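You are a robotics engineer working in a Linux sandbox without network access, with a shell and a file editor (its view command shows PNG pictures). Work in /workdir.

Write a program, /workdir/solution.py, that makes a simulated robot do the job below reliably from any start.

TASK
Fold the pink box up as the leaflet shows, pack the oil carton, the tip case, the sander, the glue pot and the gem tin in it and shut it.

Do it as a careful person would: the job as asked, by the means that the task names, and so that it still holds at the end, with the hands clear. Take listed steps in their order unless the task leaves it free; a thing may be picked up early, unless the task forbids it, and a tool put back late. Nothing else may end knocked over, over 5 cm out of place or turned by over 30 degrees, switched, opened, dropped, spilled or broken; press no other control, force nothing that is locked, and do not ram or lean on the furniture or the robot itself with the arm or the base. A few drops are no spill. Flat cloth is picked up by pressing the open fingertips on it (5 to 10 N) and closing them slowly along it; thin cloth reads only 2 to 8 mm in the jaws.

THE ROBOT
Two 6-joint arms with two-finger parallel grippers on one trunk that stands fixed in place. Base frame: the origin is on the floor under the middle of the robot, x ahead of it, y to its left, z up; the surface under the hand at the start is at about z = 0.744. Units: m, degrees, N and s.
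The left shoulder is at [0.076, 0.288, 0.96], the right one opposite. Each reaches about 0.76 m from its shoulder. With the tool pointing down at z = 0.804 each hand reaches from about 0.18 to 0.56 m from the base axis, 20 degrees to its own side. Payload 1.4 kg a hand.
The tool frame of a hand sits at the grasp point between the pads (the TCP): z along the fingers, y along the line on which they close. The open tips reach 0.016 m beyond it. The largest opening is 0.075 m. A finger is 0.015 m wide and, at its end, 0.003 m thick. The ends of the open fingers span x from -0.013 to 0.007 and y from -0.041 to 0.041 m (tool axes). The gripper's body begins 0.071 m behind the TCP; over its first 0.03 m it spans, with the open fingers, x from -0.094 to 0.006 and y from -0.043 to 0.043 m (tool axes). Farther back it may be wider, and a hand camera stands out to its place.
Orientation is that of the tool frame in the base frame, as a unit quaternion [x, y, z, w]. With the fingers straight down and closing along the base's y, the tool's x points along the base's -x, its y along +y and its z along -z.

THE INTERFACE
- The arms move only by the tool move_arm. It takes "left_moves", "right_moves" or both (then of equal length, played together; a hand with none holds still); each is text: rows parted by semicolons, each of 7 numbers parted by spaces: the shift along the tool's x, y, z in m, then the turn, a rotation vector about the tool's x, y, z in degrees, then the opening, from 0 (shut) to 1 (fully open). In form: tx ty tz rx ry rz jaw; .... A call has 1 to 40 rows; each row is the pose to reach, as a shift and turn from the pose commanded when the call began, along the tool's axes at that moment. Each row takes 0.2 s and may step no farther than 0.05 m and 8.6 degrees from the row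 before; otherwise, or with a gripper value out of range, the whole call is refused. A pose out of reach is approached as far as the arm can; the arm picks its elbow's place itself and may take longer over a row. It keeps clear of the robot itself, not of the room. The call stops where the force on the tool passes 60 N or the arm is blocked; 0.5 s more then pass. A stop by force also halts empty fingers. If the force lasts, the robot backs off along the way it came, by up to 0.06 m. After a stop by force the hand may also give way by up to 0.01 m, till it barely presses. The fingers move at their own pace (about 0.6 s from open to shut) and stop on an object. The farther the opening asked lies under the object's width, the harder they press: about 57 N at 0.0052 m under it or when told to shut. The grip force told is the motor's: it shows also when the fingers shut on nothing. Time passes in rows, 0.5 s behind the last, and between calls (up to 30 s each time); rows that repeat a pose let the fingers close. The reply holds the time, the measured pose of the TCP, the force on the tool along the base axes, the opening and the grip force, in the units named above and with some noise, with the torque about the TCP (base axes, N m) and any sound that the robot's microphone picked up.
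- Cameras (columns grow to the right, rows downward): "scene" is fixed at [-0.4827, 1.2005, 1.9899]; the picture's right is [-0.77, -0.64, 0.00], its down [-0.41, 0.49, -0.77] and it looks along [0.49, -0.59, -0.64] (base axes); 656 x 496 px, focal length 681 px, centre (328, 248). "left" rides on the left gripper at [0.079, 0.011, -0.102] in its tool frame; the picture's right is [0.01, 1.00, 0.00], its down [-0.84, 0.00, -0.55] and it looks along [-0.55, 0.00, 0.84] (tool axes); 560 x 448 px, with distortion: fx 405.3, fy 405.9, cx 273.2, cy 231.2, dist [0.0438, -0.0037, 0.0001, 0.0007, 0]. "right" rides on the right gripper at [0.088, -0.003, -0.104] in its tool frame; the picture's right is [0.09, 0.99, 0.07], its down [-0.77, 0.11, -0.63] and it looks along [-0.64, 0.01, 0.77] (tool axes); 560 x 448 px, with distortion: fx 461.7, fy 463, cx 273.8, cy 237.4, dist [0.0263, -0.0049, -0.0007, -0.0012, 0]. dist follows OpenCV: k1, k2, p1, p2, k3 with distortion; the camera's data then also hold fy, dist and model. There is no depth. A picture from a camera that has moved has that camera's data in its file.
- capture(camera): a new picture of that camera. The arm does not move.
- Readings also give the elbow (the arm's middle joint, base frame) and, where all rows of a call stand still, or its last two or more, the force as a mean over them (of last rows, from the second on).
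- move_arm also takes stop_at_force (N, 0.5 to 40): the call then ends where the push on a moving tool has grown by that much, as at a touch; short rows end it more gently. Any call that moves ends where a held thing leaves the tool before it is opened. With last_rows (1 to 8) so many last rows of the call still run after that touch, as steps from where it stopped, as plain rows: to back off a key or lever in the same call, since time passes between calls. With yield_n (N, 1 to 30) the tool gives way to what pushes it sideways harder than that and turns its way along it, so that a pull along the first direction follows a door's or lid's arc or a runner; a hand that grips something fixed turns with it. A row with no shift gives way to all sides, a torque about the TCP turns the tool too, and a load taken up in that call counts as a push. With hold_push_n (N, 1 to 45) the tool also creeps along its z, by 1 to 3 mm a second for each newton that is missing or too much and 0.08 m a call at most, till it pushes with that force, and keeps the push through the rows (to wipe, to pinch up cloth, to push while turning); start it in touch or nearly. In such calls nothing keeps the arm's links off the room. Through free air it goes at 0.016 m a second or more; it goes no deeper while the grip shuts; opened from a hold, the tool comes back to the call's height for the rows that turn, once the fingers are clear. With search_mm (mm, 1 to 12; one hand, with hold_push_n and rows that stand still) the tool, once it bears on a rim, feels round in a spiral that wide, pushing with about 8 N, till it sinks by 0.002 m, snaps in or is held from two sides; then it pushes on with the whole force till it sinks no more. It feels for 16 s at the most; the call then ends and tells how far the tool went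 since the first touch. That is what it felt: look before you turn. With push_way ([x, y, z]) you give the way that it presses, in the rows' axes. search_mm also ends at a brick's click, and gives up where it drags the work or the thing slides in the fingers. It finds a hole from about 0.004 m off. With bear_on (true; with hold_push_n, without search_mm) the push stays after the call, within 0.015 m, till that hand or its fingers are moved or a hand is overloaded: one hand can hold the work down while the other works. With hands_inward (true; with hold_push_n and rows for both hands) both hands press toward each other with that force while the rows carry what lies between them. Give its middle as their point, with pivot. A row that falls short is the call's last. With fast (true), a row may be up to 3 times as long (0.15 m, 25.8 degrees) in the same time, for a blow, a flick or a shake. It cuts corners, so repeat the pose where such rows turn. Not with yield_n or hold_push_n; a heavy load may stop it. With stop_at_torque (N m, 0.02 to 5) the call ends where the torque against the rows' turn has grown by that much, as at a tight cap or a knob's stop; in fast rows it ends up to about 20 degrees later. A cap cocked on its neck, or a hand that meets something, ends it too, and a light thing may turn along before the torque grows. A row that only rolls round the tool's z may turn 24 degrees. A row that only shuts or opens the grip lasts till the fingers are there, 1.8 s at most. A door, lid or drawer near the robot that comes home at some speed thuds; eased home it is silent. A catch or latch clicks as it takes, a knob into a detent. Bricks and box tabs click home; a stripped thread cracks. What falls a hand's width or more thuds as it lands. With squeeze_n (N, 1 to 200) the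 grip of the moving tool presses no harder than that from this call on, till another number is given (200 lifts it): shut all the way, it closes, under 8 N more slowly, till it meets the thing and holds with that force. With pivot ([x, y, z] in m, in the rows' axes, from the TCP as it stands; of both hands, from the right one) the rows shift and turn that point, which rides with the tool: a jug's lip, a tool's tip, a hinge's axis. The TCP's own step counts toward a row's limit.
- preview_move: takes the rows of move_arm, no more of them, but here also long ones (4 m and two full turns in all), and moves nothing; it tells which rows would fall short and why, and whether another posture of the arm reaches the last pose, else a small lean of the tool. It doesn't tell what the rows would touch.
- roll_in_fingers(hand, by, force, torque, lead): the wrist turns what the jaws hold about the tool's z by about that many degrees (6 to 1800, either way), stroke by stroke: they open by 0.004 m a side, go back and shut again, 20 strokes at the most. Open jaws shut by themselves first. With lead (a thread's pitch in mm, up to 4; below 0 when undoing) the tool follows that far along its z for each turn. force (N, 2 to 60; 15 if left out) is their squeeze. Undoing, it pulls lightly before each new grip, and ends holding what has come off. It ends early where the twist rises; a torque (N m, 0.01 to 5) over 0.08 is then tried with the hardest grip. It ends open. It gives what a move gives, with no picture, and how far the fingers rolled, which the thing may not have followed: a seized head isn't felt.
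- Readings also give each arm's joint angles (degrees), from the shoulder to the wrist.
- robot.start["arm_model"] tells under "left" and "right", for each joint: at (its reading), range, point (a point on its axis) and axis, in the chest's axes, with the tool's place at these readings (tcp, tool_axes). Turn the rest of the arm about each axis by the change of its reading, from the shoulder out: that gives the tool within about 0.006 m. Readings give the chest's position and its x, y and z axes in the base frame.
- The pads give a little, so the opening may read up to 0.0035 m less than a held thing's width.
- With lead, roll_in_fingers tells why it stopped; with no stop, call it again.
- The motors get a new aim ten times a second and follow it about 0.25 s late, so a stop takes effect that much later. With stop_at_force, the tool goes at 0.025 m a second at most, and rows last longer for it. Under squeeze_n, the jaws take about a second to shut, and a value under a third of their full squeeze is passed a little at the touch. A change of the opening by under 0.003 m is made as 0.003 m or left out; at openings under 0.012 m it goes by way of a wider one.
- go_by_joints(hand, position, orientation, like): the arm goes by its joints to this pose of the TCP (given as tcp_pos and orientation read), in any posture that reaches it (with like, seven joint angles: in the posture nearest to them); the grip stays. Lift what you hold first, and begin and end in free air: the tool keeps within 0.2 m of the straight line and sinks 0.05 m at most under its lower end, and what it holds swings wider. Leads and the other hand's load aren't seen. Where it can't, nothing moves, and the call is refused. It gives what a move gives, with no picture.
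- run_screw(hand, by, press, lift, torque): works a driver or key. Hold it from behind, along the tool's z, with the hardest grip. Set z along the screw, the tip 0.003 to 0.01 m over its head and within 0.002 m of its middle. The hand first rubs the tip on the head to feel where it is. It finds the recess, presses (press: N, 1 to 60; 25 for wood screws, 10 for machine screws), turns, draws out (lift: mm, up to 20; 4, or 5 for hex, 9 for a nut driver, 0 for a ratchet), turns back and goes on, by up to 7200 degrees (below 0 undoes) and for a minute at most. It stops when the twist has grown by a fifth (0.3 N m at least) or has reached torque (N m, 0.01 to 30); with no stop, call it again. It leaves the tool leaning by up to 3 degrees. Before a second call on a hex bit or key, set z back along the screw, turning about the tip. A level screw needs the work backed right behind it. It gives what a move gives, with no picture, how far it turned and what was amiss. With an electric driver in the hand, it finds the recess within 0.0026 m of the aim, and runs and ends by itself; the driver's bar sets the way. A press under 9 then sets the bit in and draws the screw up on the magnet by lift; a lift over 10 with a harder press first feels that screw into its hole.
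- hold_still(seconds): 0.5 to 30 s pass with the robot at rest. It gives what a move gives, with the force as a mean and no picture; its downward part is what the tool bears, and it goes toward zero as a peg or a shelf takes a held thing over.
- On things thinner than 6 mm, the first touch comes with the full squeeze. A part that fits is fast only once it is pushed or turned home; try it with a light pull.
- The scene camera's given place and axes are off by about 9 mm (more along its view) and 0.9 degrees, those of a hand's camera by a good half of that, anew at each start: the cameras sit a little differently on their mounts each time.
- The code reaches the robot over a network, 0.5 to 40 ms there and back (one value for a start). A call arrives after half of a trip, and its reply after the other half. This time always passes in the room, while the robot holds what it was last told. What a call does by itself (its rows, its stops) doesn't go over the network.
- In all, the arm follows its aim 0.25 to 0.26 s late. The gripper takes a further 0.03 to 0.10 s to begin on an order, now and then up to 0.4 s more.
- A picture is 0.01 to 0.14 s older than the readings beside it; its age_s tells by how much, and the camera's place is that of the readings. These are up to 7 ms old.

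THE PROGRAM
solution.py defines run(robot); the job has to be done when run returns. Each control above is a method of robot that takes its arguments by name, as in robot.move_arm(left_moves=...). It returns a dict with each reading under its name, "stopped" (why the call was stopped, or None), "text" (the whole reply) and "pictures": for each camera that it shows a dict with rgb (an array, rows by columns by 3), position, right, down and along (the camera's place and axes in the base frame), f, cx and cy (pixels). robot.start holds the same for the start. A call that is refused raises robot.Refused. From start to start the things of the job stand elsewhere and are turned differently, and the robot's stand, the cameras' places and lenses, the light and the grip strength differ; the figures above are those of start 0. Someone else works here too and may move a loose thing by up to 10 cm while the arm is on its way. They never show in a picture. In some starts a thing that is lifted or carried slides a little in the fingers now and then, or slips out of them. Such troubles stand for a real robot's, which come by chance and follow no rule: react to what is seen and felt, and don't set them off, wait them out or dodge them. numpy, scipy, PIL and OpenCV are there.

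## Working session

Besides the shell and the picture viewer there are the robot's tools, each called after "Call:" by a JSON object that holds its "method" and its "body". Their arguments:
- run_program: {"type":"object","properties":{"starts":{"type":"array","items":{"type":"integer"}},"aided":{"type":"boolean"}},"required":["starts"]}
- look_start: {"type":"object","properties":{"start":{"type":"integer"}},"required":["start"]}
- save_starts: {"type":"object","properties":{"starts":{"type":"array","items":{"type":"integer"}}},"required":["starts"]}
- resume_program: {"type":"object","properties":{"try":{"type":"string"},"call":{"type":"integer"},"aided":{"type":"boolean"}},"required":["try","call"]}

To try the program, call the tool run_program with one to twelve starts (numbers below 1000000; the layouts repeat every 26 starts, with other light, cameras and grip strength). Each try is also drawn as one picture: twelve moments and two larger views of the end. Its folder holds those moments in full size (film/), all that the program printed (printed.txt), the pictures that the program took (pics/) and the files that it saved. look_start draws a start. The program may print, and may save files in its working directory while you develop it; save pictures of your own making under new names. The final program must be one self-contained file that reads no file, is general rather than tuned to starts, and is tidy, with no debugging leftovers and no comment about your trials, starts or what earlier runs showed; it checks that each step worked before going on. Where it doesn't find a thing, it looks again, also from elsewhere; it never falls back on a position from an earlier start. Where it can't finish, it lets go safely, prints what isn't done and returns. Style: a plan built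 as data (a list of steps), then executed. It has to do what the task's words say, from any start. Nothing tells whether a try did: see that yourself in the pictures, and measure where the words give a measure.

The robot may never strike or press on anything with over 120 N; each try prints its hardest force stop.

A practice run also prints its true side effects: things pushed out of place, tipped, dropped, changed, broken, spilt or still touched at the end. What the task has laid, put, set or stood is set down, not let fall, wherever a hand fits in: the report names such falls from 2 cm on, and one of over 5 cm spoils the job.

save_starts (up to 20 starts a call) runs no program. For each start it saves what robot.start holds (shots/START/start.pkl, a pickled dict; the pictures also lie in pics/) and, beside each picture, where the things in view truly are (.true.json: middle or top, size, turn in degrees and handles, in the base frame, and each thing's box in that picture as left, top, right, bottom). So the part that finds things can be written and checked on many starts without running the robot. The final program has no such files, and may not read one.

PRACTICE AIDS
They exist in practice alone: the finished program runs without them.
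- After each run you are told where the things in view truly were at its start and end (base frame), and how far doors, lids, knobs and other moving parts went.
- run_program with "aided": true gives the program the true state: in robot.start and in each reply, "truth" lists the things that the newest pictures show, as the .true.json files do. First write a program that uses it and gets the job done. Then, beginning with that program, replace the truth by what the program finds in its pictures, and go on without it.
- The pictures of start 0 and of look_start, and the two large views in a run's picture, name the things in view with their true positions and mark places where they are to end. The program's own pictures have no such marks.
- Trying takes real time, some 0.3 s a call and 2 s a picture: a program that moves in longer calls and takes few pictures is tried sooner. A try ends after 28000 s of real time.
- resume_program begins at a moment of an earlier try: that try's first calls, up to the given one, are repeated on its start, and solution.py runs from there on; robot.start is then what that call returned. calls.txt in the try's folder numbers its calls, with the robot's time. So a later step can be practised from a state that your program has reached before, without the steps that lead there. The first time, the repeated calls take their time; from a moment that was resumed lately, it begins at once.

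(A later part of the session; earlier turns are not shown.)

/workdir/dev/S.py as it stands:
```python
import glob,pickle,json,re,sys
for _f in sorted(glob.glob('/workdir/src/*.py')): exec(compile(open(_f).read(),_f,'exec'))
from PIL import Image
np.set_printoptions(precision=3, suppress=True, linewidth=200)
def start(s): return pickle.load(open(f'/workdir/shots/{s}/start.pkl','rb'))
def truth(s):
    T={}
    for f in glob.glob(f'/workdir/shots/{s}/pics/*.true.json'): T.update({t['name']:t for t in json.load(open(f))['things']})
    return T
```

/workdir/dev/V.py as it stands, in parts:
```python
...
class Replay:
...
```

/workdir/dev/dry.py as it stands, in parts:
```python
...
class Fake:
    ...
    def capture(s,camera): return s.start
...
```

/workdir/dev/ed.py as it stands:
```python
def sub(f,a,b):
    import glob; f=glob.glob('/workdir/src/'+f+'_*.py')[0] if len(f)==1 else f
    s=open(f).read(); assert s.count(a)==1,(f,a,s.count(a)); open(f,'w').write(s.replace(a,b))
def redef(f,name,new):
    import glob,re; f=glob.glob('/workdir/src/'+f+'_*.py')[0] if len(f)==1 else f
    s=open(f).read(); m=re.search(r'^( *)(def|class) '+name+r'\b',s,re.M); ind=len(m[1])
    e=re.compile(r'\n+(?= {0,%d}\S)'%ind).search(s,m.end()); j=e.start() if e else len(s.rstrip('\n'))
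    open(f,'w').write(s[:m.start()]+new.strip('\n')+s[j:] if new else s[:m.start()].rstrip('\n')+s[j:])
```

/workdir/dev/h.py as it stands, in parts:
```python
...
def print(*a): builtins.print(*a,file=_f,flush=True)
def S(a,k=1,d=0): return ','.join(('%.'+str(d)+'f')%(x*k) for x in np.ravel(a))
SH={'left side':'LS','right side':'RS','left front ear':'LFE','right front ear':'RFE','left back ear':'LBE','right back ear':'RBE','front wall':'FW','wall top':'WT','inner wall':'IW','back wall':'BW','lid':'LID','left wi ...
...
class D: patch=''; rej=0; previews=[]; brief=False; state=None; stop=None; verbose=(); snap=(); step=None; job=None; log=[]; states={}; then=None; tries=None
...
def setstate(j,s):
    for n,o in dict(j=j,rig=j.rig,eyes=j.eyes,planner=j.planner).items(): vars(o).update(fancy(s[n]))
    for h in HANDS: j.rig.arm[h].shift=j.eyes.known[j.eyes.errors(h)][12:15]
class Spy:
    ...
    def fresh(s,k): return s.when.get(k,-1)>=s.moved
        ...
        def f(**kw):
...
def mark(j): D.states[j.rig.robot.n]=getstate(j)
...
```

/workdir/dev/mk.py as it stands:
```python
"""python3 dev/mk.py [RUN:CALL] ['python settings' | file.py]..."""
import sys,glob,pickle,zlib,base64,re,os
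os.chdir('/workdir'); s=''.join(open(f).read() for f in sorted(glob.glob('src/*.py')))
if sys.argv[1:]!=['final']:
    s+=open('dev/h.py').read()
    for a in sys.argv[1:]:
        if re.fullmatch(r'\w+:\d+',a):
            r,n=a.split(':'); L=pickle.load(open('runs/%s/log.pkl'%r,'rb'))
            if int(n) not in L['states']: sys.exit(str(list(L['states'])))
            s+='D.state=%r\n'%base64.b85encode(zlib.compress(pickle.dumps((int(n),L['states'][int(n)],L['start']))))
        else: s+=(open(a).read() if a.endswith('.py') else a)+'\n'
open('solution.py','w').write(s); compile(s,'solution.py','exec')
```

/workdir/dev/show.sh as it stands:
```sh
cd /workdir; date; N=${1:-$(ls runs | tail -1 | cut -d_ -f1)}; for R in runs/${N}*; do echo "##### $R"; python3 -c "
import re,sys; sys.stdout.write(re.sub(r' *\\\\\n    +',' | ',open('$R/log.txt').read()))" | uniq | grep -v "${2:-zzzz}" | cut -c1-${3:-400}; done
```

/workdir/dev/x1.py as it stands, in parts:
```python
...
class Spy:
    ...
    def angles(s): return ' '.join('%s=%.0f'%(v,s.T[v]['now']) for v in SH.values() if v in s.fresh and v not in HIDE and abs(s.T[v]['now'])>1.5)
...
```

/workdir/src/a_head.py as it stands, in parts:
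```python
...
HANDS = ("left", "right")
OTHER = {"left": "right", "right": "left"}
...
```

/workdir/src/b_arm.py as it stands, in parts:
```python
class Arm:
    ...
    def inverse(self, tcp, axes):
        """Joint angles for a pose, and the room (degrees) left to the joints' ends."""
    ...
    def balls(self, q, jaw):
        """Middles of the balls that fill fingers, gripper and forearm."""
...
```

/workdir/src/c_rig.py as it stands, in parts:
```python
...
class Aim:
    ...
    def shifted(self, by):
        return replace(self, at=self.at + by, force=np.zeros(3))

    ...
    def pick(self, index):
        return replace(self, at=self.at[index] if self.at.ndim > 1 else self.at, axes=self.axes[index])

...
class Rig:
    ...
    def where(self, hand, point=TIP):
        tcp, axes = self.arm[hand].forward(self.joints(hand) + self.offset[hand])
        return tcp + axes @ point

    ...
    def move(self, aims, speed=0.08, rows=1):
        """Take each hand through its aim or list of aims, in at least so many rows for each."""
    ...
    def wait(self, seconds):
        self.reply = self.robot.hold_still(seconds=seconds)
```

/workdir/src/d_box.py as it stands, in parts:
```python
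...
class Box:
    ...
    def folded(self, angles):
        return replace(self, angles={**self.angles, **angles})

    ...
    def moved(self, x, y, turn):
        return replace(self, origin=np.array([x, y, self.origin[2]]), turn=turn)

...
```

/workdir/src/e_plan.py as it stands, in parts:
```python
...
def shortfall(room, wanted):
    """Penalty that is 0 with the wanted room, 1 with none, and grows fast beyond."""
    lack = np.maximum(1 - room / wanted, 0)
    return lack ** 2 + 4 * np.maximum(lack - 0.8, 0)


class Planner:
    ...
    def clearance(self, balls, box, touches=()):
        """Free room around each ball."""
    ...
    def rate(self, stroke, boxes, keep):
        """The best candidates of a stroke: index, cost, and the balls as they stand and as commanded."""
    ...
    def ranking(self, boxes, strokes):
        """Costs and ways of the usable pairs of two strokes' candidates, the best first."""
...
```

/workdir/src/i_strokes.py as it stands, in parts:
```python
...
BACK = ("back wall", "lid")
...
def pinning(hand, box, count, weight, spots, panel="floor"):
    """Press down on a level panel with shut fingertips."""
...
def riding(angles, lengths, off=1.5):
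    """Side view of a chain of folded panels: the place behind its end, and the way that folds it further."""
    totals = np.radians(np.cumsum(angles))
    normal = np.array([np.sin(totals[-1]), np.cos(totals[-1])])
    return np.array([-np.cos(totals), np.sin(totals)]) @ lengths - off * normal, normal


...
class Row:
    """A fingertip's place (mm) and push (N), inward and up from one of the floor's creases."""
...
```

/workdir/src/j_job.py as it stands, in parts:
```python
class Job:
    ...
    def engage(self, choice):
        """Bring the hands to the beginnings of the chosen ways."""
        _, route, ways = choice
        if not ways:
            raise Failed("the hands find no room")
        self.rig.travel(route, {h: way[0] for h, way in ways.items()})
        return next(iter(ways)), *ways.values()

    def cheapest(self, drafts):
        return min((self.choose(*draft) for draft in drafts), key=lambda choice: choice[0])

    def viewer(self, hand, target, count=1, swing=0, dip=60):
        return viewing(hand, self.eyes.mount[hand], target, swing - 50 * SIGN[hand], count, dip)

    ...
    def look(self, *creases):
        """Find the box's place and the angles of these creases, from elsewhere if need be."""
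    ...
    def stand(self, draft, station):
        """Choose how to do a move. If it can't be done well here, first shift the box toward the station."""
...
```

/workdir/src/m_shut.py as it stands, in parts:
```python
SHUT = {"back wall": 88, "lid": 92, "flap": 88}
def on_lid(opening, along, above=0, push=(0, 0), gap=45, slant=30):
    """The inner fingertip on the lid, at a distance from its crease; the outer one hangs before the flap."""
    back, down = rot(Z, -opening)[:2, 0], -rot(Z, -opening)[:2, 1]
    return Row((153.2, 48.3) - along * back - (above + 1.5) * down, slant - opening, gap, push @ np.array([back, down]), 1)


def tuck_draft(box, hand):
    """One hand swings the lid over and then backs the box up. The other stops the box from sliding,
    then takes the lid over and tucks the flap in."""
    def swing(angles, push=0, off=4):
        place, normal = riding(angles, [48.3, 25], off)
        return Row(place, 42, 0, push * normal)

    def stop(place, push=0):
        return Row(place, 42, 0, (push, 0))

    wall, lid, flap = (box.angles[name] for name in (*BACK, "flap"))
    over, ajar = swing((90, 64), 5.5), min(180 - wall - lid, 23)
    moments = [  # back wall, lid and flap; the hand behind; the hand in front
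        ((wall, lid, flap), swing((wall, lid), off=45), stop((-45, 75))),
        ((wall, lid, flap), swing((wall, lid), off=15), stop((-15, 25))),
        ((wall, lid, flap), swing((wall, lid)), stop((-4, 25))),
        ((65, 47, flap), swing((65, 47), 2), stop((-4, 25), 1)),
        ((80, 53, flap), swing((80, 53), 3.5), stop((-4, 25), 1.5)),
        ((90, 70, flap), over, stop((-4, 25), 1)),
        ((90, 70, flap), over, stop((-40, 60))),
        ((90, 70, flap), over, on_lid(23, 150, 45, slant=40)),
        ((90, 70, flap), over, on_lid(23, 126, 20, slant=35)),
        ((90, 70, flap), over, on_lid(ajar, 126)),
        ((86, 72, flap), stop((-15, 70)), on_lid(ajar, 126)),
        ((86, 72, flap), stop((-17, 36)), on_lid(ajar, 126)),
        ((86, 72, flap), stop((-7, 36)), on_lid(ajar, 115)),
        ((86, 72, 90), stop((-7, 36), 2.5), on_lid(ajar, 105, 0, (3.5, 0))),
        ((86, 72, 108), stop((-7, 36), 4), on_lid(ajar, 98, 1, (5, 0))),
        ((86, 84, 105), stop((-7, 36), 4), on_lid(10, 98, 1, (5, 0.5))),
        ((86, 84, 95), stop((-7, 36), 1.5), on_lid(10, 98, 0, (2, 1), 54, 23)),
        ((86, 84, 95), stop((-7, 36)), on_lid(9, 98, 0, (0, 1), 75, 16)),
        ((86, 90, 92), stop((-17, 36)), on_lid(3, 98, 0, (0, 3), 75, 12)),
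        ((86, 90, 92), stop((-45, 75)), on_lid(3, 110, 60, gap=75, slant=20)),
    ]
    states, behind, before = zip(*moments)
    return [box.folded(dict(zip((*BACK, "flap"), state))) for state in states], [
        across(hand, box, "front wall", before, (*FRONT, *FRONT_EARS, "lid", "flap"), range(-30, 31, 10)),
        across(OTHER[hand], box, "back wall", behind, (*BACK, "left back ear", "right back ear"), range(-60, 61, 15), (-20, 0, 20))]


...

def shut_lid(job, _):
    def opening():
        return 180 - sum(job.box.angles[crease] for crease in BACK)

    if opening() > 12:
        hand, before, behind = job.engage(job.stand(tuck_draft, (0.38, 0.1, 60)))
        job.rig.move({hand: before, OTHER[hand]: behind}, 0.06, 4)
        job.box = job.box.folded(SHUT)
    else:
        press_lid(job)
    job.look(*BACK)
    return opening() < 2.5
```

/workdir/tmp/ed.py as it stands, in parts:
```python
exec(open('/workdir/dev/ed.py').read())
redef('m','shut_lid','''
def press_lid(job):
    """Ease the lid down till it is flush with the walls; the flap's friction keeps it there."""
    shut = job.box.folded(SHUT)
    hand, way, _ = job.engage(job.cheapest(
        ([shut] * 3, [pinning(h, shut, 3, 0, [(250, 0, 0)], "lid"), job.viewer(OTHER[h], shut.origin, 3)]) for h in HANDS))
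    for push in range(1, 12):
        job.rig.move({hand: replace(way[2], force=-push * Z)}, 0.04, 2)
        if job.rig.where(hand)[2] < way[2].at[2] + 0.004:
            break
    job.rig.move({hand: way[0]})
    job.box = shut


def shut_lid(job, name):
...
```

```bash
cd /workdir
cat > tmp/h1.py <<'E'
D.stop='lid'
def T(j,tag):
    sp=j.rig.robot
    for c in ('scene','left','right'): sp.capture(camera=c)
    print('   ',tag,'t%.0f'%sp.last['t'],*['%s=%.1f'%(SH[k],sp.T[k]['now']) for k in ('back wall','lid','flap','left wing','right wing') if sp.fresh(k)])
def then(j):
    for hold in (30,90):
        hand, before, behind = j.engage(j.stand(tuck_draft, (0.38, 0.1, 60)))
        j.rig.move({hand: before[:-1], OTHER[hand]: behind[:-1]}, 0.06, 4)
        T(j,'down'); mark(j); print('mark',j.rig.robot.n)
        for k in range(hold//30): j.rig.wait(30)
        T(j,'held')
        for z in (.005,.012,.02):
            j.rig.move({hand: before[-2].shifted(z*Z)},0.01); T(j,'up%.3f'%z)
        j.rig.wait(10); T(j,'w10')
        j.rig.move({hand: before[-1], OTHER[hand]: behind[-1]}, 0.03, 4); T(j,'off')
        j.box=j.box.folded(SHUT); j.look(*BACK); j.rig.wait(30); T(j,'w30')
        if j.rig.robot.T['lid']['now']>75: break
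        j.look(*BACK)
D.then=then
E
python3 dev/mk.py 112_start30:854 tmp/h1.py
```

```text
(no output)
```

Call:
{"method": "resume_program", "body": {"try": "112_start30", "call": 854, "aided": true}}

```text
start 30: the program ran to its end; ended at 1357 s after 41 calls; force stops 0; side effects: none; picture: runs/113_start30/film.png
truly, at the start (base frame, m): pink box middle [0.387, 0.178, 0.734], turned -101.0 degrees; oil carton middle [0.349, -0.235, 0.75], turned -8.0 degrees; pink box inside top [0.388, 0.178, 0.736], turned -101.0 degrees; tip case middle [0.342, -0.169, 0.75], turned -158.0 degrees; sander middle [0.351, -0.109, 0.751], turned -19.0 degrees; glue pot middle [0.385, -0.033, 0.75], turned 23.0 degrees; gem tin middle [0.33, -0.059, 0.751], turned -121.0 degrees; pink box right side middle [0.364, 0.06, 0.734], turned to 0.0 degrees (shut 90.0, open 0.0); pink box right front ear middle [0.263, 0.079, 0.734], turned to -0.0 degrees (shut 90.0, open 0.0); pink box front wall middle [0.288, 0.197, 0.734], turned to -0.0 degrees (shut 90.0, open 0.0); pink box right back ear middle [0.462, 0.041, 0.734], turned to 0.0 degrees (shut 90.0, open 0.0); pink box wall top middle [0.261, 0.203, 0.734], turned to -0.0 degrees (shut 90.0, open 0.0); pink box inner wall middle [0.234, 0.208, 0.734], turned to 0.0 degrees (shut 90.0, open 0.0); pink box back wall middle [0.486, 0.159, 0.734], turned to -0.0 degrees (shut 90.0, open 0.0); kit goods board middle [0.358, -0.118, 0.737], turned 176.0 degrees; pink box left side middle [0.41, 0.296, 0.734], turned to 0.0 degrees (shut 90.0, open 0.0)
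truly, at the end (base frame, m): pink box middle [0.344, 0.092, 0.734], turned -5.0 degrees; pink box wall top middle [0.338, 0.018, 0.782], turned to 87.4 degrees (shut 90.0, open 0.0); pink box lid middle [0.345, 0.099, 0.787], turned to 89.0 degrees (shut 90.0, open 0.0); pink box left lid wing middle [0.254, 0.103, 0.769], turned to 95.1 degrees (shut 90.0, open 0.0); pink box lid flap middle [0.338, 0.027, 0.772], turned to 89.7 degrees (shut 90.0, open 0.0); pink box left front ear middle [0.271, 0.024, 0.758], turned to 89.6 degrees (shut 90.0, open 0.0); pink box left side middle [0.248, 0.1, 0.758], turned to 90.2 degrees (shut 90.0, open 0.0); pink box left back ear middle [0.281, 0.171, 0.758], turned to 89.4 degrees (shut 90.0, open 0.0); pink box inner wall middle [0.338, 0.022, 0.759], turned to 91.7 degrees (shut 90.0, open 0.0); pink box front wall middle [0.337, 0.015, 0.758], turned to 89.4 degrees (shut 90.0, open 0.0); pink box back wall middle [0.351, 0.169, 0.758], turned to 87.1 degrees (shut 90.0, open 0.0); pink box right lid wing middle [0.435, 0.087, 0.769], turned to 92.1 degrees (shut 90.0, open 0.0); pink box right side middle [0.44, 0.083, 0.758], turned to 89.2 degrees (shut 90.0, open 0.0); kit goods board middle [0.357, -0.133, 0.737], turned 175.0 degrees
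truly, parts that move: pink box right side turns from 90 (shut) to 0 (open) degrees: 0 at the start, 0 to 89.3 on the way, 89.2 at the end; pink box right front ear turns from 90 (shut) to 0 (open) degrees: -0 at the start, -0 to -0 on the way, -0 at the end; pink box front wall turns from 90 (shut) to 0 (open) degrees: -0 at the start, -0 to 89.4 on the way, 89.4 at the end; pink box right back ear turns from 90 (shut) to 0 (open) degrees: 0 at the start, 0 to 97.4 on the way, 89.5 at the end; pink box wall top turns from 90 (shut) to 0 (open) degrees: -0 at the start, -0 to 87.4 on the way, 87.4 at the end; pink box inner wall turns from 90 (shut) to 0 (open) degrees: 0 at the start, 0 to 91.7 on the way, 91.7 at the end; pink box back wall turns from 90 (shut) to 0 (open) degrees: -0 at the start, -0 to 90.8 on the way, 87.1 at the end; pink box left side turns from 90 (shut) to 0 (open) degrees: 0 at the start, 0 to 90.2 on the way, 90.2 at the end
```

```bash
cd /workdir; cut -c1-150 runs/113_start30/log.txt
```

```text
== end #854 t1253 cpu1
 > tuck_draft #854
  .stand right -,0.4 rej0 1s
    down t1276 BW=89.1 LID=88.6 FL=91.0 LW=95.1 RW=92.1
mark 862
    held t1306 BW=88.9 LID=88.8 FL=90.7 LW=95.1 RW=92.1
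    up0.005 t1307 BW=87.1 LID=89.0 FL=89.7 LW=95.1 RW=92.1
    up0.012 t1309 BW=87.1 LID=89.0 FL=89.7 LW=95.1 RW=92.1
    up0.020 t1310 BW=87.1 LID=89.0 FL=89.7 LW=95.1 RW=92.1
    w10 t1321 BW=87.1 LID=89.0 FL=89.7 LW=95.1 RW=92.1
    off t1323 BW=87.1 LID=89.0 FL=89.7 LW=95.1 RW=92.1
  look v24 0.88 (335,91,86) d -9,-1,3,0.6 LS=90/90 RS=90/89 LFE=90/90 RFE=90/? LBE=100/89 RBE=96/? FW=90/89 WT=90/87 IW=90/92 BW=88/87 LID=109/89 LW=9
    w30 t1357 BW=87.1 LID=89.0 FL=89.7 LW=95.1 RW=92.1
== then #895
```

```bash
cd /workdir; sed -n '/def relocate/,$p;/def scan/,/^$/p' src/g_eyes.py | head -90; cat tmp/g5.py | head -30
```

```text
    def scan(self, views, box, *names):
        tries = [box.folded(dict(zip(names, angles))) for angles in zip(*grid(*[range(-45, 110, 5 * len(names))] * len(names)))]
        return self.likeliest(views, [box] + [b for b in tries if b.possible(names)])

    def relocate(self, views, box):
        """Roughly where a box has got to that was moved far."""
        shifts = np.arange(-0.12, 0.13, 0.03)
        return self.likeliest(views, [box.nudged(by, ()) for by in zip(*grid(shifts, shifts, range(-60, 61, 15)))])

    def search(self, views, box, names):
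        """Move the box and the named creases until it agrees best with the views."""
        steps = np.diag([0.002, 0.002, 1] + [2] * len(names))
        pairs = [steps[3 + k] - steps[3 + names.index(PANELS[name].parent)]
                 for k, name in enumerate(names) if PANELS[name].parent in names]
        if names == FRONT:
            box = self.scan(views, box, *names)
        for size in (8, 4, 2, 1):
            for name in names if size > 2 else ():
                box = self.scan(views, box, name)
            for _ in range(4):
                before = box
                for step in (*steps, *pairs):
                    tries = [box.nudged(sign * size * step, names) for sign in (1, -1)]
                    box = self.likeliest(views, [box] + [b for b in tries if b.possible(names)])
                if box is before:
                    break
        return box

    def fit(self, views, box, names=(), reaches=(10, 6, 4, 3)):
        """Lay the box's edges on those in the views. Returns it and the share of edge points that fit."""
        start = np.r_[self.known, np.zeros(3 + len(names) + 16 * len(views))]
        prior = block_diag(self.weights, np.diag(np.r_[0.02, 0.02, 5.0, [6] * len(names), np.tile(self.JITTER, len(views))] ** -2))
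        state, own = start.copy(), 52 + len(names)

        def current():
            return replace(box, origin=np.r_[box.origin[:2], state[48] + CARD / 2]).nudged(state[49:own], names)

        for reach in reaches:
            now, rows, misses = current(), [np.zeros((0, len(state)))], [np.zeros(0)]
            creases = {n: screws([now.frame(n)[0] @ PANELS[n].hinge], now.place(n, PANELS[n].crease))[0] for n in names}
            for k, view in enumerate(views):
                lasting, passing = self.errors(view.camera), slice(own + 16 * k, own + 16 * k + 16)
                errors = state[lasting] + state[passing]
                motions = np.zeros((len(state), 7))
                motions[lasting] = motions[passing] = block_diag(-self.seat(view, errors), 1)
                motions[48:51, :3] = Z, X, Y
                motions[51, :6] = np.radians(screws([Z], now.origin))
                for name, flat, normals in view.edges(now):
                    for i, crease in enumerate(names):
                        motions[52 + i, :6] = np.radians(creases[crease]) * (crease in lineage(name))
                    points = now.place(name, flat)
                    at = view.pixels(points)
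                    slope = ((view.pixels(points[:, None] + 1e-4 * np.eye(3)) - at[:, None]) * normals[:, None]).sum(2) / 1e-4
                    rows.append(np.c_[slope, np.cross(points, slope), np.ones(len(at))] @ motions.T)
                    misses.append(view.nearest_edge(at + errors[15] * normals, normals, reach))
            rows, misses = np.vstack(rows), np.concatenate(misses)
            count, rows, misses = len(rows), rows[np.isfinite(misses)], misses[np.isfinite(misses)]
            step = np.zeros(len(state))
            for scale in (reach, reach / 2, reach / 3, reach / 4):
                trust = 3 / reach ** 2 / (1 + ((misses - rows @ step) / scale) ** 2)
                weights = prior + rows.T @ (trust[:, None] * rows)
                step = np.linalg.solve(weights, rows.T @ (trust * misses) + prior @ (start - state))
            state += step
        share = (np.abs(misses - rows @ step) < 1.5).sum() / max(count, 40)
        if share > self.ENOUGH:
            self.known, self.weights = state[:49], np.linalg.inv(np.linalg.inv(weights)[:49, :49])
            for h in HANDS:
                errors = self.known[self.errors(h)]
                self.rig.offset[h], self.rig.arm[h].shift = np.degrees(errors[:6]), errors[12:15]
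        return current(), share
exec(open('/workdir/dev/dry.py').read())
def one(n):
    global TRUE,sight,stow,draw_nearer
    j=world(n); t=time.time(); OUT.clear(); z=j.planner.table
    j.box=j.box.folded({**dict.fromkeys(PANELS,90),'floor':0,'back wall':45,'lid':43,'flap':65}); j.achieved|=set(PANELS)
    j.box=next(j.planner.stations(j.box,(.38,.14,-20),j.front)); OUT.append('(%s,%.0f)'%(S(j.box.origin[:2],100),j.box.turn))
    TRUE={k:Good(np.r_[j.T[k]['centre'][:2],z+BOARD],j.T[k]['yaw'],*j.T[k]['size'][:2]) for k in GOODS if k in j.T}
    globals()['find_goods']=lambda v,f:dict(TRUE)
    j.expect=lambda *a:None
    for k in TRUE:
        for _ in range(8):
            try:
                if k in j.achieved or pack(j,k): break
            except Failed as e: OUT.append('FAIL(%s)'%e); break
    print(n,*OUT,'cpu%.0f'%(time.time()-t),flush=True)
_stow,_draw,_seek=stow,draw_nearer,seek
def stow(j,k): OUT.append('|'+k[:3]+'%.1f'%effort(j,k)); j.mode='s'; _stow(j,k)
def draw_nearer(j,k): OUT.append('|RAKE'+k[:3]+'%.1f'%effort(j,k)); j.mode='r'; _draw(j,k)
def seek(j,k,*first):
    if first: TRUE[k]=replace(TRUE[k],origin=min(j.box.place('floor',free_slots(j,TRUE[k])),key=lambda p:np.linalg.norm(p-first[1])),turn=j.box.turn+90) if j.mode=='s' else replace(TRUE[k],origin=TRUE[k].origin+.07*unit((first[0]-TRUE[k].origin)*(1-Z)))
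    m=len(OUT); _seek(j,k,*first); del OUT[m:]
import multiprocessing as mp; mp.Pool(2).map(one,list(map(int,sys.argv[1:])),1)
```

```bash
cd /workdir; sed -n '/^class Box/,$p' src/d_box.py; cat > tmp/h2.py <<'E'
exec(open('/workdir/dev/V.py').read())
def why(j,stroke,boxes):
    P=j.planner; idx,cost,_=P.rate(stroke,boxes,1); arm=j.rig.arm[stroke.hand]; o=[]
    for k,(aim,box) in enumerate(zip(stroke.aims,boxes)):
        aim=aim.pick(idx[0]); q,room=arm.inverse(*aim.pose); c=P.clearance(arm.balls(q,aim.jaw),box,stroke.touches); s=shortfall(c,P.WANTED)
        if s.max()>.15 or room<6: o.append('%d:room%.0f near%.1f(b%d)'%(k,room,s.max(),s.argmax()))
    return '%s %.1f '%(stroke.hand,cost[0])+' '.join(o[:6])
if __name__=='__main__' and 'h2' in sys.argv[0]:
  for run,n in (('097_start30',781),('097_start50',647),('097_start43',740)):
    R=Replay(run); j=R.job; setstate(j,R.states[n]); print(run,S([j.box.angles[k] for k in (*BACK,'flap')]))
    for pose in ((.338,.141,80),(.38,.1,60),(.38,.14,50)):
        boxes,strokes=tuck_draft(j.box.moved(*pose),'right'); print(' ',pose,*[why(j,s,boxes) for s in strokes],'| %.1f'%next(j.planner.ranking(boxes,strokes),(9,))[0])
E
python3 tmp/h2.py
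```

```text
class Box:
    """Where the box lies (middle of its floor, heading of the lid) and how far each crease is folded."""

    origin: np.ndarray
    turn: float
    angles: dict = field(default_factory=lambda: dict.fromkeys(PANELS, 0.0))

    def folded(self, angles):
        return replace(self, angles={**self.angles, **angles})

    @cached_property
    def frames(self):
        """Turn and shift that take each panel's flat coordinates to the base frame."""
        frames = {"floor": (rot(Z, self.turn), self.origin)}
        for name, panel in list(PANELS.items())[1:]:
            turn, shift = frames[panel.parent]
            after = turn @ cv2.Rodrigues(panel.hinge * np.radians(self.angles[name]))[0]
            frames[name] = after, shift + (turn - after) @ panel.crease
        return frames

    def frame(self, name):
        return self.frames[name]

    def nudged(self, by, names):
        """The box shifted along x and y, turned, and folded further at the named creases."""
        return Box(self.origin + [by[0], by[1], 0], self.turn + by[2],
                   {**self.angles, **{name: self.angles[name] + more for name, more in zip(names, by[3:])}})

    def possible(self, names):
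        return all((-45 if "ear" in name else -8) < self.angles[name] < (93 if name in ("front wall", "back wall") else 110)
                   for name in names)

    @property
    def standing(self):
        return [side for side in HANDS if self.angles[side + " side"] > 60]

    def moved(self, x, y, turn):
        return replace(self, origin=np.array([x, y, self.origin[2]]), turn=turn)

    @cached_property
    def rim(self):
        """Points along all its edges."""
        return np.vstack([self.place(name, panel.border[0][::3]) for name, panel in PANELS.items()])

    def place(self, name, flat):
        turn, shift = self.frame(name)
        return np.asarray(flat) @ turn.T + shift

    def slab(self, name):
        outline = PANELS[name].outline
        return Block(*self.frame(name), outline.min(0) - CARD / 2 * Z, outline.max(0) + CARD / 2 * Z)
097_start30 34,35,65
  (0.338, 0.141, 80) right 0.0  left 3.4 1:room30 near0.4(b26) 2:room30 near2.9(b26) | 3.4
  (0.38, 0.1, 60) right 0.1  left 3.7 0:room20 near1.3(b37) 1:room21 near0.4(b26) 2:room21 near3.1(b26) 11:room23 near0.8(b37) 12:room23 near0.8(b37) 13:room23 near0.8(b37) | 3.7
  (0.38, 0.14, 50) right 0.1  left 7.7 0:room22 near6.1(b31) 1:room23 near6.7(b26) 2:room23 near7.4(b22) 11:room25 near0.8(b37) 12:room26 near0.8(b37) 13:room26 near0.8(b37) | 9.0
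097_start50 37,36,68
  (0.338, 0.141, 80) right 0.0  left 1.9 2:room30 near1.4(b26) | 1.9
  (0.38, 0.1, 60) right 0.1  left 1.8 2:room30 near1.4(b26) | 1.9
  (0.38, 0.14, 50) right 0.1  left 2.2 0:room4 near0.0(b0) 2:room17 near1.4(b26) | 2.3
097_start43 43,45,62
  (0.338, 0.141, 80) right 0.1  left 0.1  | 0.2
  (0.38, 0.1, 60) right 0.1  left 0.1  | 0.2
  (0.38, 0.14, 50) right 0.1  left 0.4 2:room35 near0.3(b26) | 0.5
```

```bash
cd /workdir; cat > tmp/e.py <<'E'
exec(open('/workdir/dev/ed.py').read())
sub('m','''    def swing(angles, push=0, off=4):
        place, normal = riding(angles, [48.3, 25], off)
        return Row(place, 42, 0, push * normal)
''','''    def swing(angles, push=0, off=4, along=25):
        place, normal = riding(angles, [48.3, along], off)
        return Row(place, max(42, 124 - sum(angles)), 0, push * normal)
''')
sub('m',"over, ajar = swing((90, 64), 5.5), min","over, ajar = swing((90, 68), 2, along=60), min")
sub('m',"swing((wall, lid), off=45)","swing((wall, lid), off=40, along=50)")
sub('m',"swing((wall, lid), off=15)","swing((wall, lid), off=15, along=35)")
sub('m',"swing((wall, lid)), stop","swing((wall, lid), along=30), stop")
sub('m','''        ((90, 70, flap), over, stop((-4, 25), 1)),
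''','''        ((90, 66, flap), swing((90, 64), 5.5), stop((-4, 25), 1.5)),
        ((90, 70, flap), over, stop((-4, 25), 1)),
''')
E
python3 tmp/e.py; python3 dev/mk.py ''; python3 tmp/h2.py
```

```text
097_start30 34,35,65
  (0.338, 0.141, 80) right 0.0  left 0.5 2:room21 near0.4(b28) | 0.5
  (0.38, 0.1, 60) right 0.1  left 3.4 0:room22 near2.2(b31) 1:room23 near0.4(b26) 2:room23 near3.2(b26) | 3.4
  (0.38, 0.14, 50) right 0.1  left 7.1 0:room28 near6.7(b38) 1:room28 near3.1(b31) 2:room28 near5.7(b26) | 9.0
097_start50 37,36,68
  (0.338, 0.141, 80) right 0.0  left 0.5 2:room23 near0.4(b30) | 0.5
  (0.38, 0.1, 60) right 0.1  left 0.6 2:room25 near0.2(b26) | 0.7
  (0.38, 0.14, 50) right 0.1  left 1.9 0:room2 near0.0(b0) 2:room18 near0.4(b26) 12:room20 near0.7(b37) 13:room20 near0.7(b37) 14:room20 near0.7(b37) 15:room20 near0.7(b37) | 2.1
097_start43 43,45,62
  (0.338, 0.141, 80) right 0.1  left 0.1  | 0.2
  (0.38, 0.1, 60) right 0.1  left 0.1  | 0.3
  (0.38, 0.14, 50) right 0.1  left 0.4 2:room34 near0.3(b26) | 0.5
```

```bash
cd /workdir; cat > tmp/e.py <<'E'
exec(open('/workdir/dev/ed.py').read())
sub('d','name in ("front wall", "back wall") else','name in ("front wall", *BACK) else')
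sub('m','''        ((86, 90, 92), stop((-17, 36)), on_lid(3, 98, 0, (0, 3), 75, 12)),
''','''        ((86, 90, 92), stop((-17, 36)), on_lid(1.5, 98, 0, (0, 1), 75, 12)),
''')
redef('m','press_lid','''def set_lid(job, hand, flush):
    """Ease the lid down and hold it there while its creases set. The flap's friction then keeps it shut."""
    for push in range(1, 12):
        job.rig.move({hand: replace(flush, force=-push * Z)}, 0.04, 2)
        if job.rig.where(hand)[2] < flush.at[2] + 0.0005:
            break
    for _ in range(2):
        job.rig.wait(30)
    job.rig.move({hand: flush.shifted(0.01 * Z)}, rows=8)
''')
redef('m','shut_lid','''def shut_lid(job, _):
    def opening():
        return 180 - sum(job.box.angles[crease] for crease in BACK)

    if opening() > 10:
        hand, before, behind = job.engage(job.stand(tuck_draft, (0.37, 0.11, 70)))
        job.rig.move({hand: before[:-1], OTHER[hand]: behind[:-1]}, 0.06, 4)
        set_lid(job, hand, before[-2])
        job.rig.move({hand: before[-1], OTHER[hand]: behind[-1]})
    else:
        shut = job.box.folded(SHUT)
        hand, way, _ = job.engage(job.cheapest(
            ([shut] * 3, [pinning(h, shut, 3, 0, [(250, 0, 0)], "lid"), job.viewer(OTHER[h], shut.origin, 3)]) for h in HANDS))
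        set_lid(job, hand, way[2].shifted(0.003 * Z))
        job.rig.move({hand: way[0]})
    job.box = job.box.folded(SHUT)
    job.look(*BACK)
    return opening() < 4
''')
E
python3 tmp/e.py; python3 dev/mk.py 097_start30:781 'D.tries=2; D.verbose=("tuck_draft",); D.snap=("scene","hand"); D.brief=True'
```

```text
(no output)
```

Call:
{"method": "resume_program", "body": {"try": "097_start30", "call": 781, "aided": true}}

```text
start 30: the program ran to its end; ended at 1423 s after 164 calls; force stops 0; side effects: kit board was pushed out of place; picture: runs/114_start30/film.png
truly, at the start (base frame, m): pink box middle [0.387, 0.178, 0.734], turned -101.0 degrees; oil carton middle [0.349, -0.235, 0.75], turned -8.0 degrees; pink box inside top [0.388, 0.178, 0.736], turned -101.0 degrees; tip case middle [0.342, -0.169, 0.75], turned -158.0 degrees; sander middle [0.351, -0.109, 0.751], turned -19.0 degrees; glue pot middle [0.385, -0.033, 0.75], turned 23.0 degrees; gem tin middle [0.33, -0.059, 0.751], turned -121.0 degrees; pink box right side middle [0.364, 0.06, 0.734], turned to 0.0 degrees (shut 90.0, open 0.0); pink box right front ear middle [0.263, 0.079, 0.734], turned to -0.0 degrees (shut 90.0, open 0.0); pink box front wall middle [0.288, 0.197, 0.734], turned to -0.0 degrees (shut 90.0, open 0.0); pink box right back ear middle [0.462, 0.041, 0.734], turned to 0.0 degrees (shut 90.0, open 0.0); pink box wall top middle [0.261, 0.203, 0.734], turned to -0.0 degrees (shut 90.0, open 0.0); pink box inner wall middle [0.234, 0.208, 0.734], turned to 0.0 degrees (shut 90.0, open 0.0); pink box back wall middle [0.486, 0.159, 0.734], turned to -0.0 degrees (shut 90.0, open 0.0); kit goods board middle [0.358, -0.118, 0.737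], turned 176.0 degrees; pink box left side middle [0.41, 0.296, 0.734], turned to 0.0 degrees (shut 90.0, open 0.0)
truly, at the end (base frame, m): pink box middle [0.331, 0.058, 0.734], turned -7.0 degrees; pink box wall top middle [0.322, -0.015, 0.782], turned to 87.1 degrees (shut 90.0, open 0.0); pink box lid middle [0.331, 0.065, 0.785], turned to 90.7 degrees (shut 90.0, open 0.0); pink box lid flap middle [0.323, -0.007, 0.768], turned to 88.5 degrees (shut 90.0, open 0.0); pink box left lid wing middle [0.241, 0.072, 0.767], turned to 94.9 degrees (shut 90.0, open 0.0); pink box left front ear middle [0.255, -0.007, 0.758], turned to 89.6 degrees (shut 90.0, open 0.0); pink box left side middle [0.235, 0.069, 0.758], turned to 90.2 degrees (shut 90.0, open 0.0); pink box inner wall middle [0.322, -0.011, 0.759], turned to 92.0 degrees (shut 90.0, open 0.0); pink box front wall middle [0.321, -0.018, 0.758], turned to 89.4 degrees (shut 90.0, open 0.0); pink box left back ear middle [0.271, 0.139, 0.758], turned to 89.4 degrees (shut 90.0, open 0.0); pink box back wall middle [0.34, 0.135, 0.758], turned to 87.2 degrees (shut 90.0, open 0.0); pink box right lid wing middle [0.422, 0.05, 0.767], turned to 92.0 degrees (shut 90.0, open 0.0); pink box right side middle [0.427, 0.046, 0.758], turned to 89.2 degrees (shut 90.0, open 0.0); kit goods board middle [0.35, -0.17, 0.737], turned 174.0 degrees
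truly, parts that move: pink box right side turns from 90 (shut) to 0 (open) degrees: 0 at the start, 0 to 89.3 on the way, 89.2 at the end; pink box right front ear turns from 90 (shut) to 0 (open) degrees: -0 at the start, -0 to -0 on the way, -0 at the end; pink box front wall turns from 90 (shut) to 0 (open) degrees: -0 at the start, -0 to 89.4 on the way, 89.4 at the end; pink box right back ear turns from 90 (shut) to 0 (open) degrees: 0 at the start, 0 to 97.9 on the way, 89.4 at the end; pink box wall top turns from 90 (shut) to 0 (open) degrees: -0 at the start, -0 to 87.4 on the way, 87.1 at the end; pink box inner wall turns from 90 (shut) to 0 (open) degrees: 0 at the start, 0 to 92 on the way, 92 at the end; pink box back wall turns from 90 (shut) to 0 (open) degrees: -0 at the start, -0 to 90.8 on the way, 87.2 at the end; pink box left side turns from 90 (shut) to 0 (open) degrees: 0 at the start, 0 to 90.2 on the way, 90.2 at the end
```

```bash
cd /workdir; bash dev/show.sh 114
```

```text
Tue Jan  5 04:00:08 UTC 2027
##### runs/114_start30
== lid #781 t1210 cpu0
 > tuck_draft #781
  .stand right -,0.5 rej0 1s
     -1,1,-0 LBE=92 FW=89 WT=87 IW=92 BW=35 LID=34 LW=95 RW=92 FL=66 | -1,-0,-1 | 0,-0,-2 RBE=97 | -0,0,-2 BW=66 LID=39 | 0,0,-2 BW=80 LID=44 | 0,0,-2 BW=91 LID=54 | -4,1,-4 LBE=97 LID=63 | -0,0,-1 LBE=93 BW=88 LID=59 | -9,-0,-2 BW=61 LID=47 FL=70 | -3,1,-1 BW=58 LID=37 FL=66 | 0,-0,-0 | 0,-0,-0 BW=45 | 0,-0,-0 LS=90 | -0,0,-0 | 16,-3,0 RS=89 | 27,-4,2 | 28,-4,12 | 8,-2,-1 | -4,0,-5 | -3,1,-4 | -4
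  look v49 0.36 (331,105,83) d -4,38,3,-0.3 LS=90/90 RS=90/? LFE=90/90 RFE=90/? LBE=91/92 RBE=97/? FW=90/? WT=90/87 IW=90/92 BW=74/45 LID=20/36 LW=98/95 RW=89/92 FL=94/66
  look v52 0.83 (327,67,83) d -8,-0,3,0.2 RS=90/89 RBE=97/97 FW=90/89 BW=47/? LID=33/36 RW=92/92 FL=70/66
 > tuck_draft #864
  .stand right -,0.5 rej0 1s
     -0,-0,0 | -1,-0,-2 | -1,1,-2 | 3,-2,1 BW=68 | 3,-2,1 BW=83 LID=44 | 3,-2,1 BW=91 LID=60 | -1,-2,-2 LBE=98 LID=67 | 0,1,-0 LID=62 | -0,1,-2 | -0,1,-1 | 1,0,0 | 1,0,0 | 1,0,0 | -1,1,1 LBE=93 LID=65 | 4,-1,1 FL=84 | 5,0,0 BW=88 LID=69 FL=105 | 6,1,2 LID=81 FL=108 | 9,-1,3 RBE=91 FL=92 | 3,-1,1 LBE=89 | 1,0,1 LID=90 FL=89 | 1,-0,1 | 0,-0,-0 | -0,-0,0 | 0,1,-0  \
  look v103 0.90 (322,57,83) d -9,-1,3,0.3 LBE=100/89 BW=88/87 LID=90/91 FL=88/88
== end #945 t1423 cpu9
```

```bash
cd /workdir; cat > tmp/e.py <<'E'
exec(open('/workdir/dev/ed.py').read())
sub('m',"over, ajar = swing((90, 68), 2, along=60), min","over, ajar = swing((90, 76), 1.5, along=80), min")
sub('m','''        ((90, 70, flap), over, stop((-4, 25), 1)),
''','''        ((90, 72, flap), swing((90, 79), 2.5, along=80), stop((-4, 22), 2)),
''')
sub('m','''        job.rig.move({hand: before[:-1], OTHER[hand]: behind[:-1]}, 0.06, 4)
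''','''        job.rig.move({hand: before[:7], OTHER[hand]: behind[:7]}, 0.06, 4)
        job.rig.wait(30)  # fresh creases spring so hard that they would push the box away
        job.rig.move({hand: before[7:-1], OTHER[hand]: behind[7:-1]}, 0.06, 4)
''')
E
python3 tmp/e.py; python3 dev/mk.py 097_start30:781 'D.tries=1; D.verbose=("tuck_draft",); D.snap=("scene","hand")'
```

```text
(no output)
```

Call:
{"method": "resume_program", "body": {"try": "097_start30", "call": 781, "aided": true}}

```text
start 30: the program ran to its end; ended at 1344 s after 79 calls; force stops 0; side effects: none; picture: runs/115_start30/film.png
truly, at the start (base frame, m): pink box middle [0.387, 0.178, 0.734], turned -101.0 degrees; oil carton middle [0.349, -0.235, 0.75], turned -8.0 degrees; pink box inside top [0.388, 0.178, 0.736], turned -101.0 degrees; tip case middle [0.342, -0.169, 0.75], turned -158.0 degrees; sander middle [0.351, -0.109, 0.751], turned -19.0 degrees; glue pot middle [0.385, -0.033, 0.75], turned 23.0 degrees; gem tin middle [0.33, -0.059, 0.751], turned -121.0 degrees; pink box right side middle [0.364, 0.06, 0.734], turned to 0.0 degrees (shut 90.0, open 0.0); pink box right front ear middle [0.263, 0.079, 0.734], turned to -0.0 degrees (shut 90.0, open 0.0); pink box front wall middle [0.288, 0.197, 0.734], turned to -0.0 degrees (shut 90.0, open 0.0); pink box right back ear middle [0.462, 0.041, 0.734], turned to 0.0 degrees (shut 90.0, open 0.0); pink box wall top middle [0.261, 0.203, 0.734], turned to -0.0 degrees (shut 90.0, open 0.0); pink box inner wall middle [0.234, 0.208, 0.734], turned to 0.0 degrees (shut 90.0, open 0.0); pink box back wall middle [0.486, 0.159, 0.734], turned to -0.0 degrees (shut 90.0, open 0.0); kit goods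 board middle [0.358, -0.118, 0.737], turned 176.0 degrees; pink box left side middle [0.41, 0.296, 0.734], turned to 0.0 degrees (shut 90.0, open 0.0)
truly, at the end (base frame, m): pink box middle [0.342, 0.133, 0.734], turned -9.0 degrees; pink box wall top middle [0.33, 0.06, 0.782], turned to 87.2 degrees (shut 90.0, open 0.0); pink box lid middle [0.343, 0.14, 0.783], turned to 92.0 degrees (shut 90.0, open 0.0); pink box lid flap middle [0.332, 0.068, 0.764], turned to 87.5 degrees (shut 90.0, open 0.0); pink box inner wall middle [0.331, 0.064, 0.759], turned to 92.0 degrees (shut 90.0, open 0.0); pink box left front ear middle [0.264, 0.071, 0.758], turned to 89.6 degrees (shut 90.0, open 0.0); pink box left lid wing middle [0.254, 0.151, 0.765], turned to 94.9 degrees (shut 90.0, open 0.0); pink box front wall middle [0.33, 0.057, 0.758], turned to 89.4 degrees (shut 90.0, open 0.0); pink box left side middle [0.247, 0.148, 0.758], turned to 90.2 degrees (shut 90.0, open 0.0); pink box left back ear middle [0.286, 0.216, 0.758], turned to 89.4 degrees (shut 90.0, open 0.0); pink box back wall middle [0.355, 0.209, 0.758], turned to 87.3 degrees (shut 90.0, open 0.0); pink box right lid wing middle [0.433, 0.122, 0.765], turned to 91.9 degrees (shut 90.0, open 0.0); pink box right side middle [0.438, 0.117, 0.758], turned to 89.2 degrees (shut 90.0, open 0.0); kit goods board middle [0.358, -0.118, 0.737], turned 176.0 degrees; leaflet middle [0.591, 0.561, 0.865], turned -97.0 degrees
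truly, parts that move: pink box right side turns from 90 (shut) to 0 (open) degrees: 0 at the start, 0 to 89.2 on the way, 89.2 at the end; pink box right front ear turns from 90 (shut) to 0 (open) degrees: -0 at the start, -0 to -0 on the way, -0 at the end; pink box front wall turns from 90 (shut) to 0 (open) degrees: -0 at the start, -0 to 89.4 on the way, 89.4 at the end; pink box right back ear turns from 90 (shut) to 0 (open) degrees: 0 at the start, 0 to 99.8 on the way, 89.4 at the end; pink box wall top turns from 90 (shut) to 0 (open) degrees: -0 at the start, -0 to 87.4 on the way, 87.2 at the end; pink box inner wall turns from 90 (shut) to 0 (open) degrees: 0 at the start, 0 to 92 on the way, 92 at the end; pink box back wall turns from 90 (shut) to 0 (open) degrees: -0 at the start, -0 to 90.9 on the way, 87.3 at the end; pink box left side turns from 90 (shut) to 0 (open) degrees: 0 at the start, 0 to 90.2 on the way, 90.2 at the end
```

```bash
cd /workdir; cut -c1-130 runs/115*/log.txt | sed -E 's/ g0.0//g'
```

```text
== lid #781 t1210 cpu0
 > tuck_draft #781
  .stand right -,0.5 rej0 1s
    786 r -122,0,75 e1,1,0 l 172,0,59 e-0,-0,-2 LBE=92 FW=89 WT=87 IW=92 BW=35 LID=34 LW=95 RW=92 FL=66
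    789 r -91,0,25 e-1,0,-1 l 143,0,54 e-1,1,0 
    792 r -80,0,25 e0,-0,-1 l 131,0,53 e-1,1,0 RBE=97
    795 r -80,0,25 e-0,0,-1 l 91,-0,68 e-3,1,-0 BW=66 LID=39
    798 r -80,0,25 e-0,-1,-1 l 71,0,69 e-2,0,-2 BW=81 LID=46
    801 r -80,0,25 e0,0,-1 l 56,0,63 e-1,-0,-1 BW=91 LID=56
    804 r -80,0,22 e-3,1,-2 l -1,0,67 e9,-1,-6 LBE=99 LID=80
    808 r -116,0,60 e-0,0,0 l 0,0,72 e3,-1,-1 LBE=93 BW=88 LID=73
    811 r -65,0,143 e-1,0,-2 g44.9 l 0,0,72 e3,-1,-1 LS=90
    814 r -53,0,113 e-0,-0,-1 g44.9 l 0,0,72 e3,-1,-1 
    817 r -61,0,96 e-0,-1,-0 g44.9 l 0,0,72 e3,-1,-1 
    820 r -61,0,96 e-0,-0,-1 g44.9 l 92,0,70 e-1,1,-0 
    823 r -61,0,96 e-0,-0,-1 g44.9 l 94,0,36 e-3,0,1 
    826 r -51,-0,92 e-2,-0,1 g44.9 l 84,-0,36 e-0,-1,0 RBE=94
    829 r -42,0,88 e3,-1,2 g45.1 l 84,-0,36 e-2,-1,1 RBE=90 BW=85 FL=77
    832 r -35,0,86 e2,-0,3 g45.1 l 84,-0,36 e-1,-1,1 LBE=90 FL=89
    835 r -41,-0,60 e5,0,0 g45.4 l 84,-0,36 e-2,-1,1 LID=84 FL=102
    838 r -46,-0,61 e8,-1,1 g54.4 l 84,-0,36 e-2,0,2 FL=92
    841 r -57,0,61 e3,-1,0 g75.0 l 84,-0,36 e-1,-0,1 
    844 r -58,-0,46 e1,-0,0 g75.0 l 94,0,36 e-1,1,-0 LID=92 FL=88
    847 r -58,-0,46 e1,0,0 g75.0 
    852 r -58,-0,56 e1,-0,-0 g75.0 
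    855 r -66,0,105 e0,0,0 g75.0 l 122,0,75 e-1,1,1 
  look v49 0.93 (333,130,81) d -9,-3,3,-0.3 LS=90/90 RS=90/89 LFE=90/90 RFE=90/? LBE=99/89 RBE=97/? FW=90/89 WT=90/87 IW=90/92 BW=
== end #860 t1344 cpu3
```

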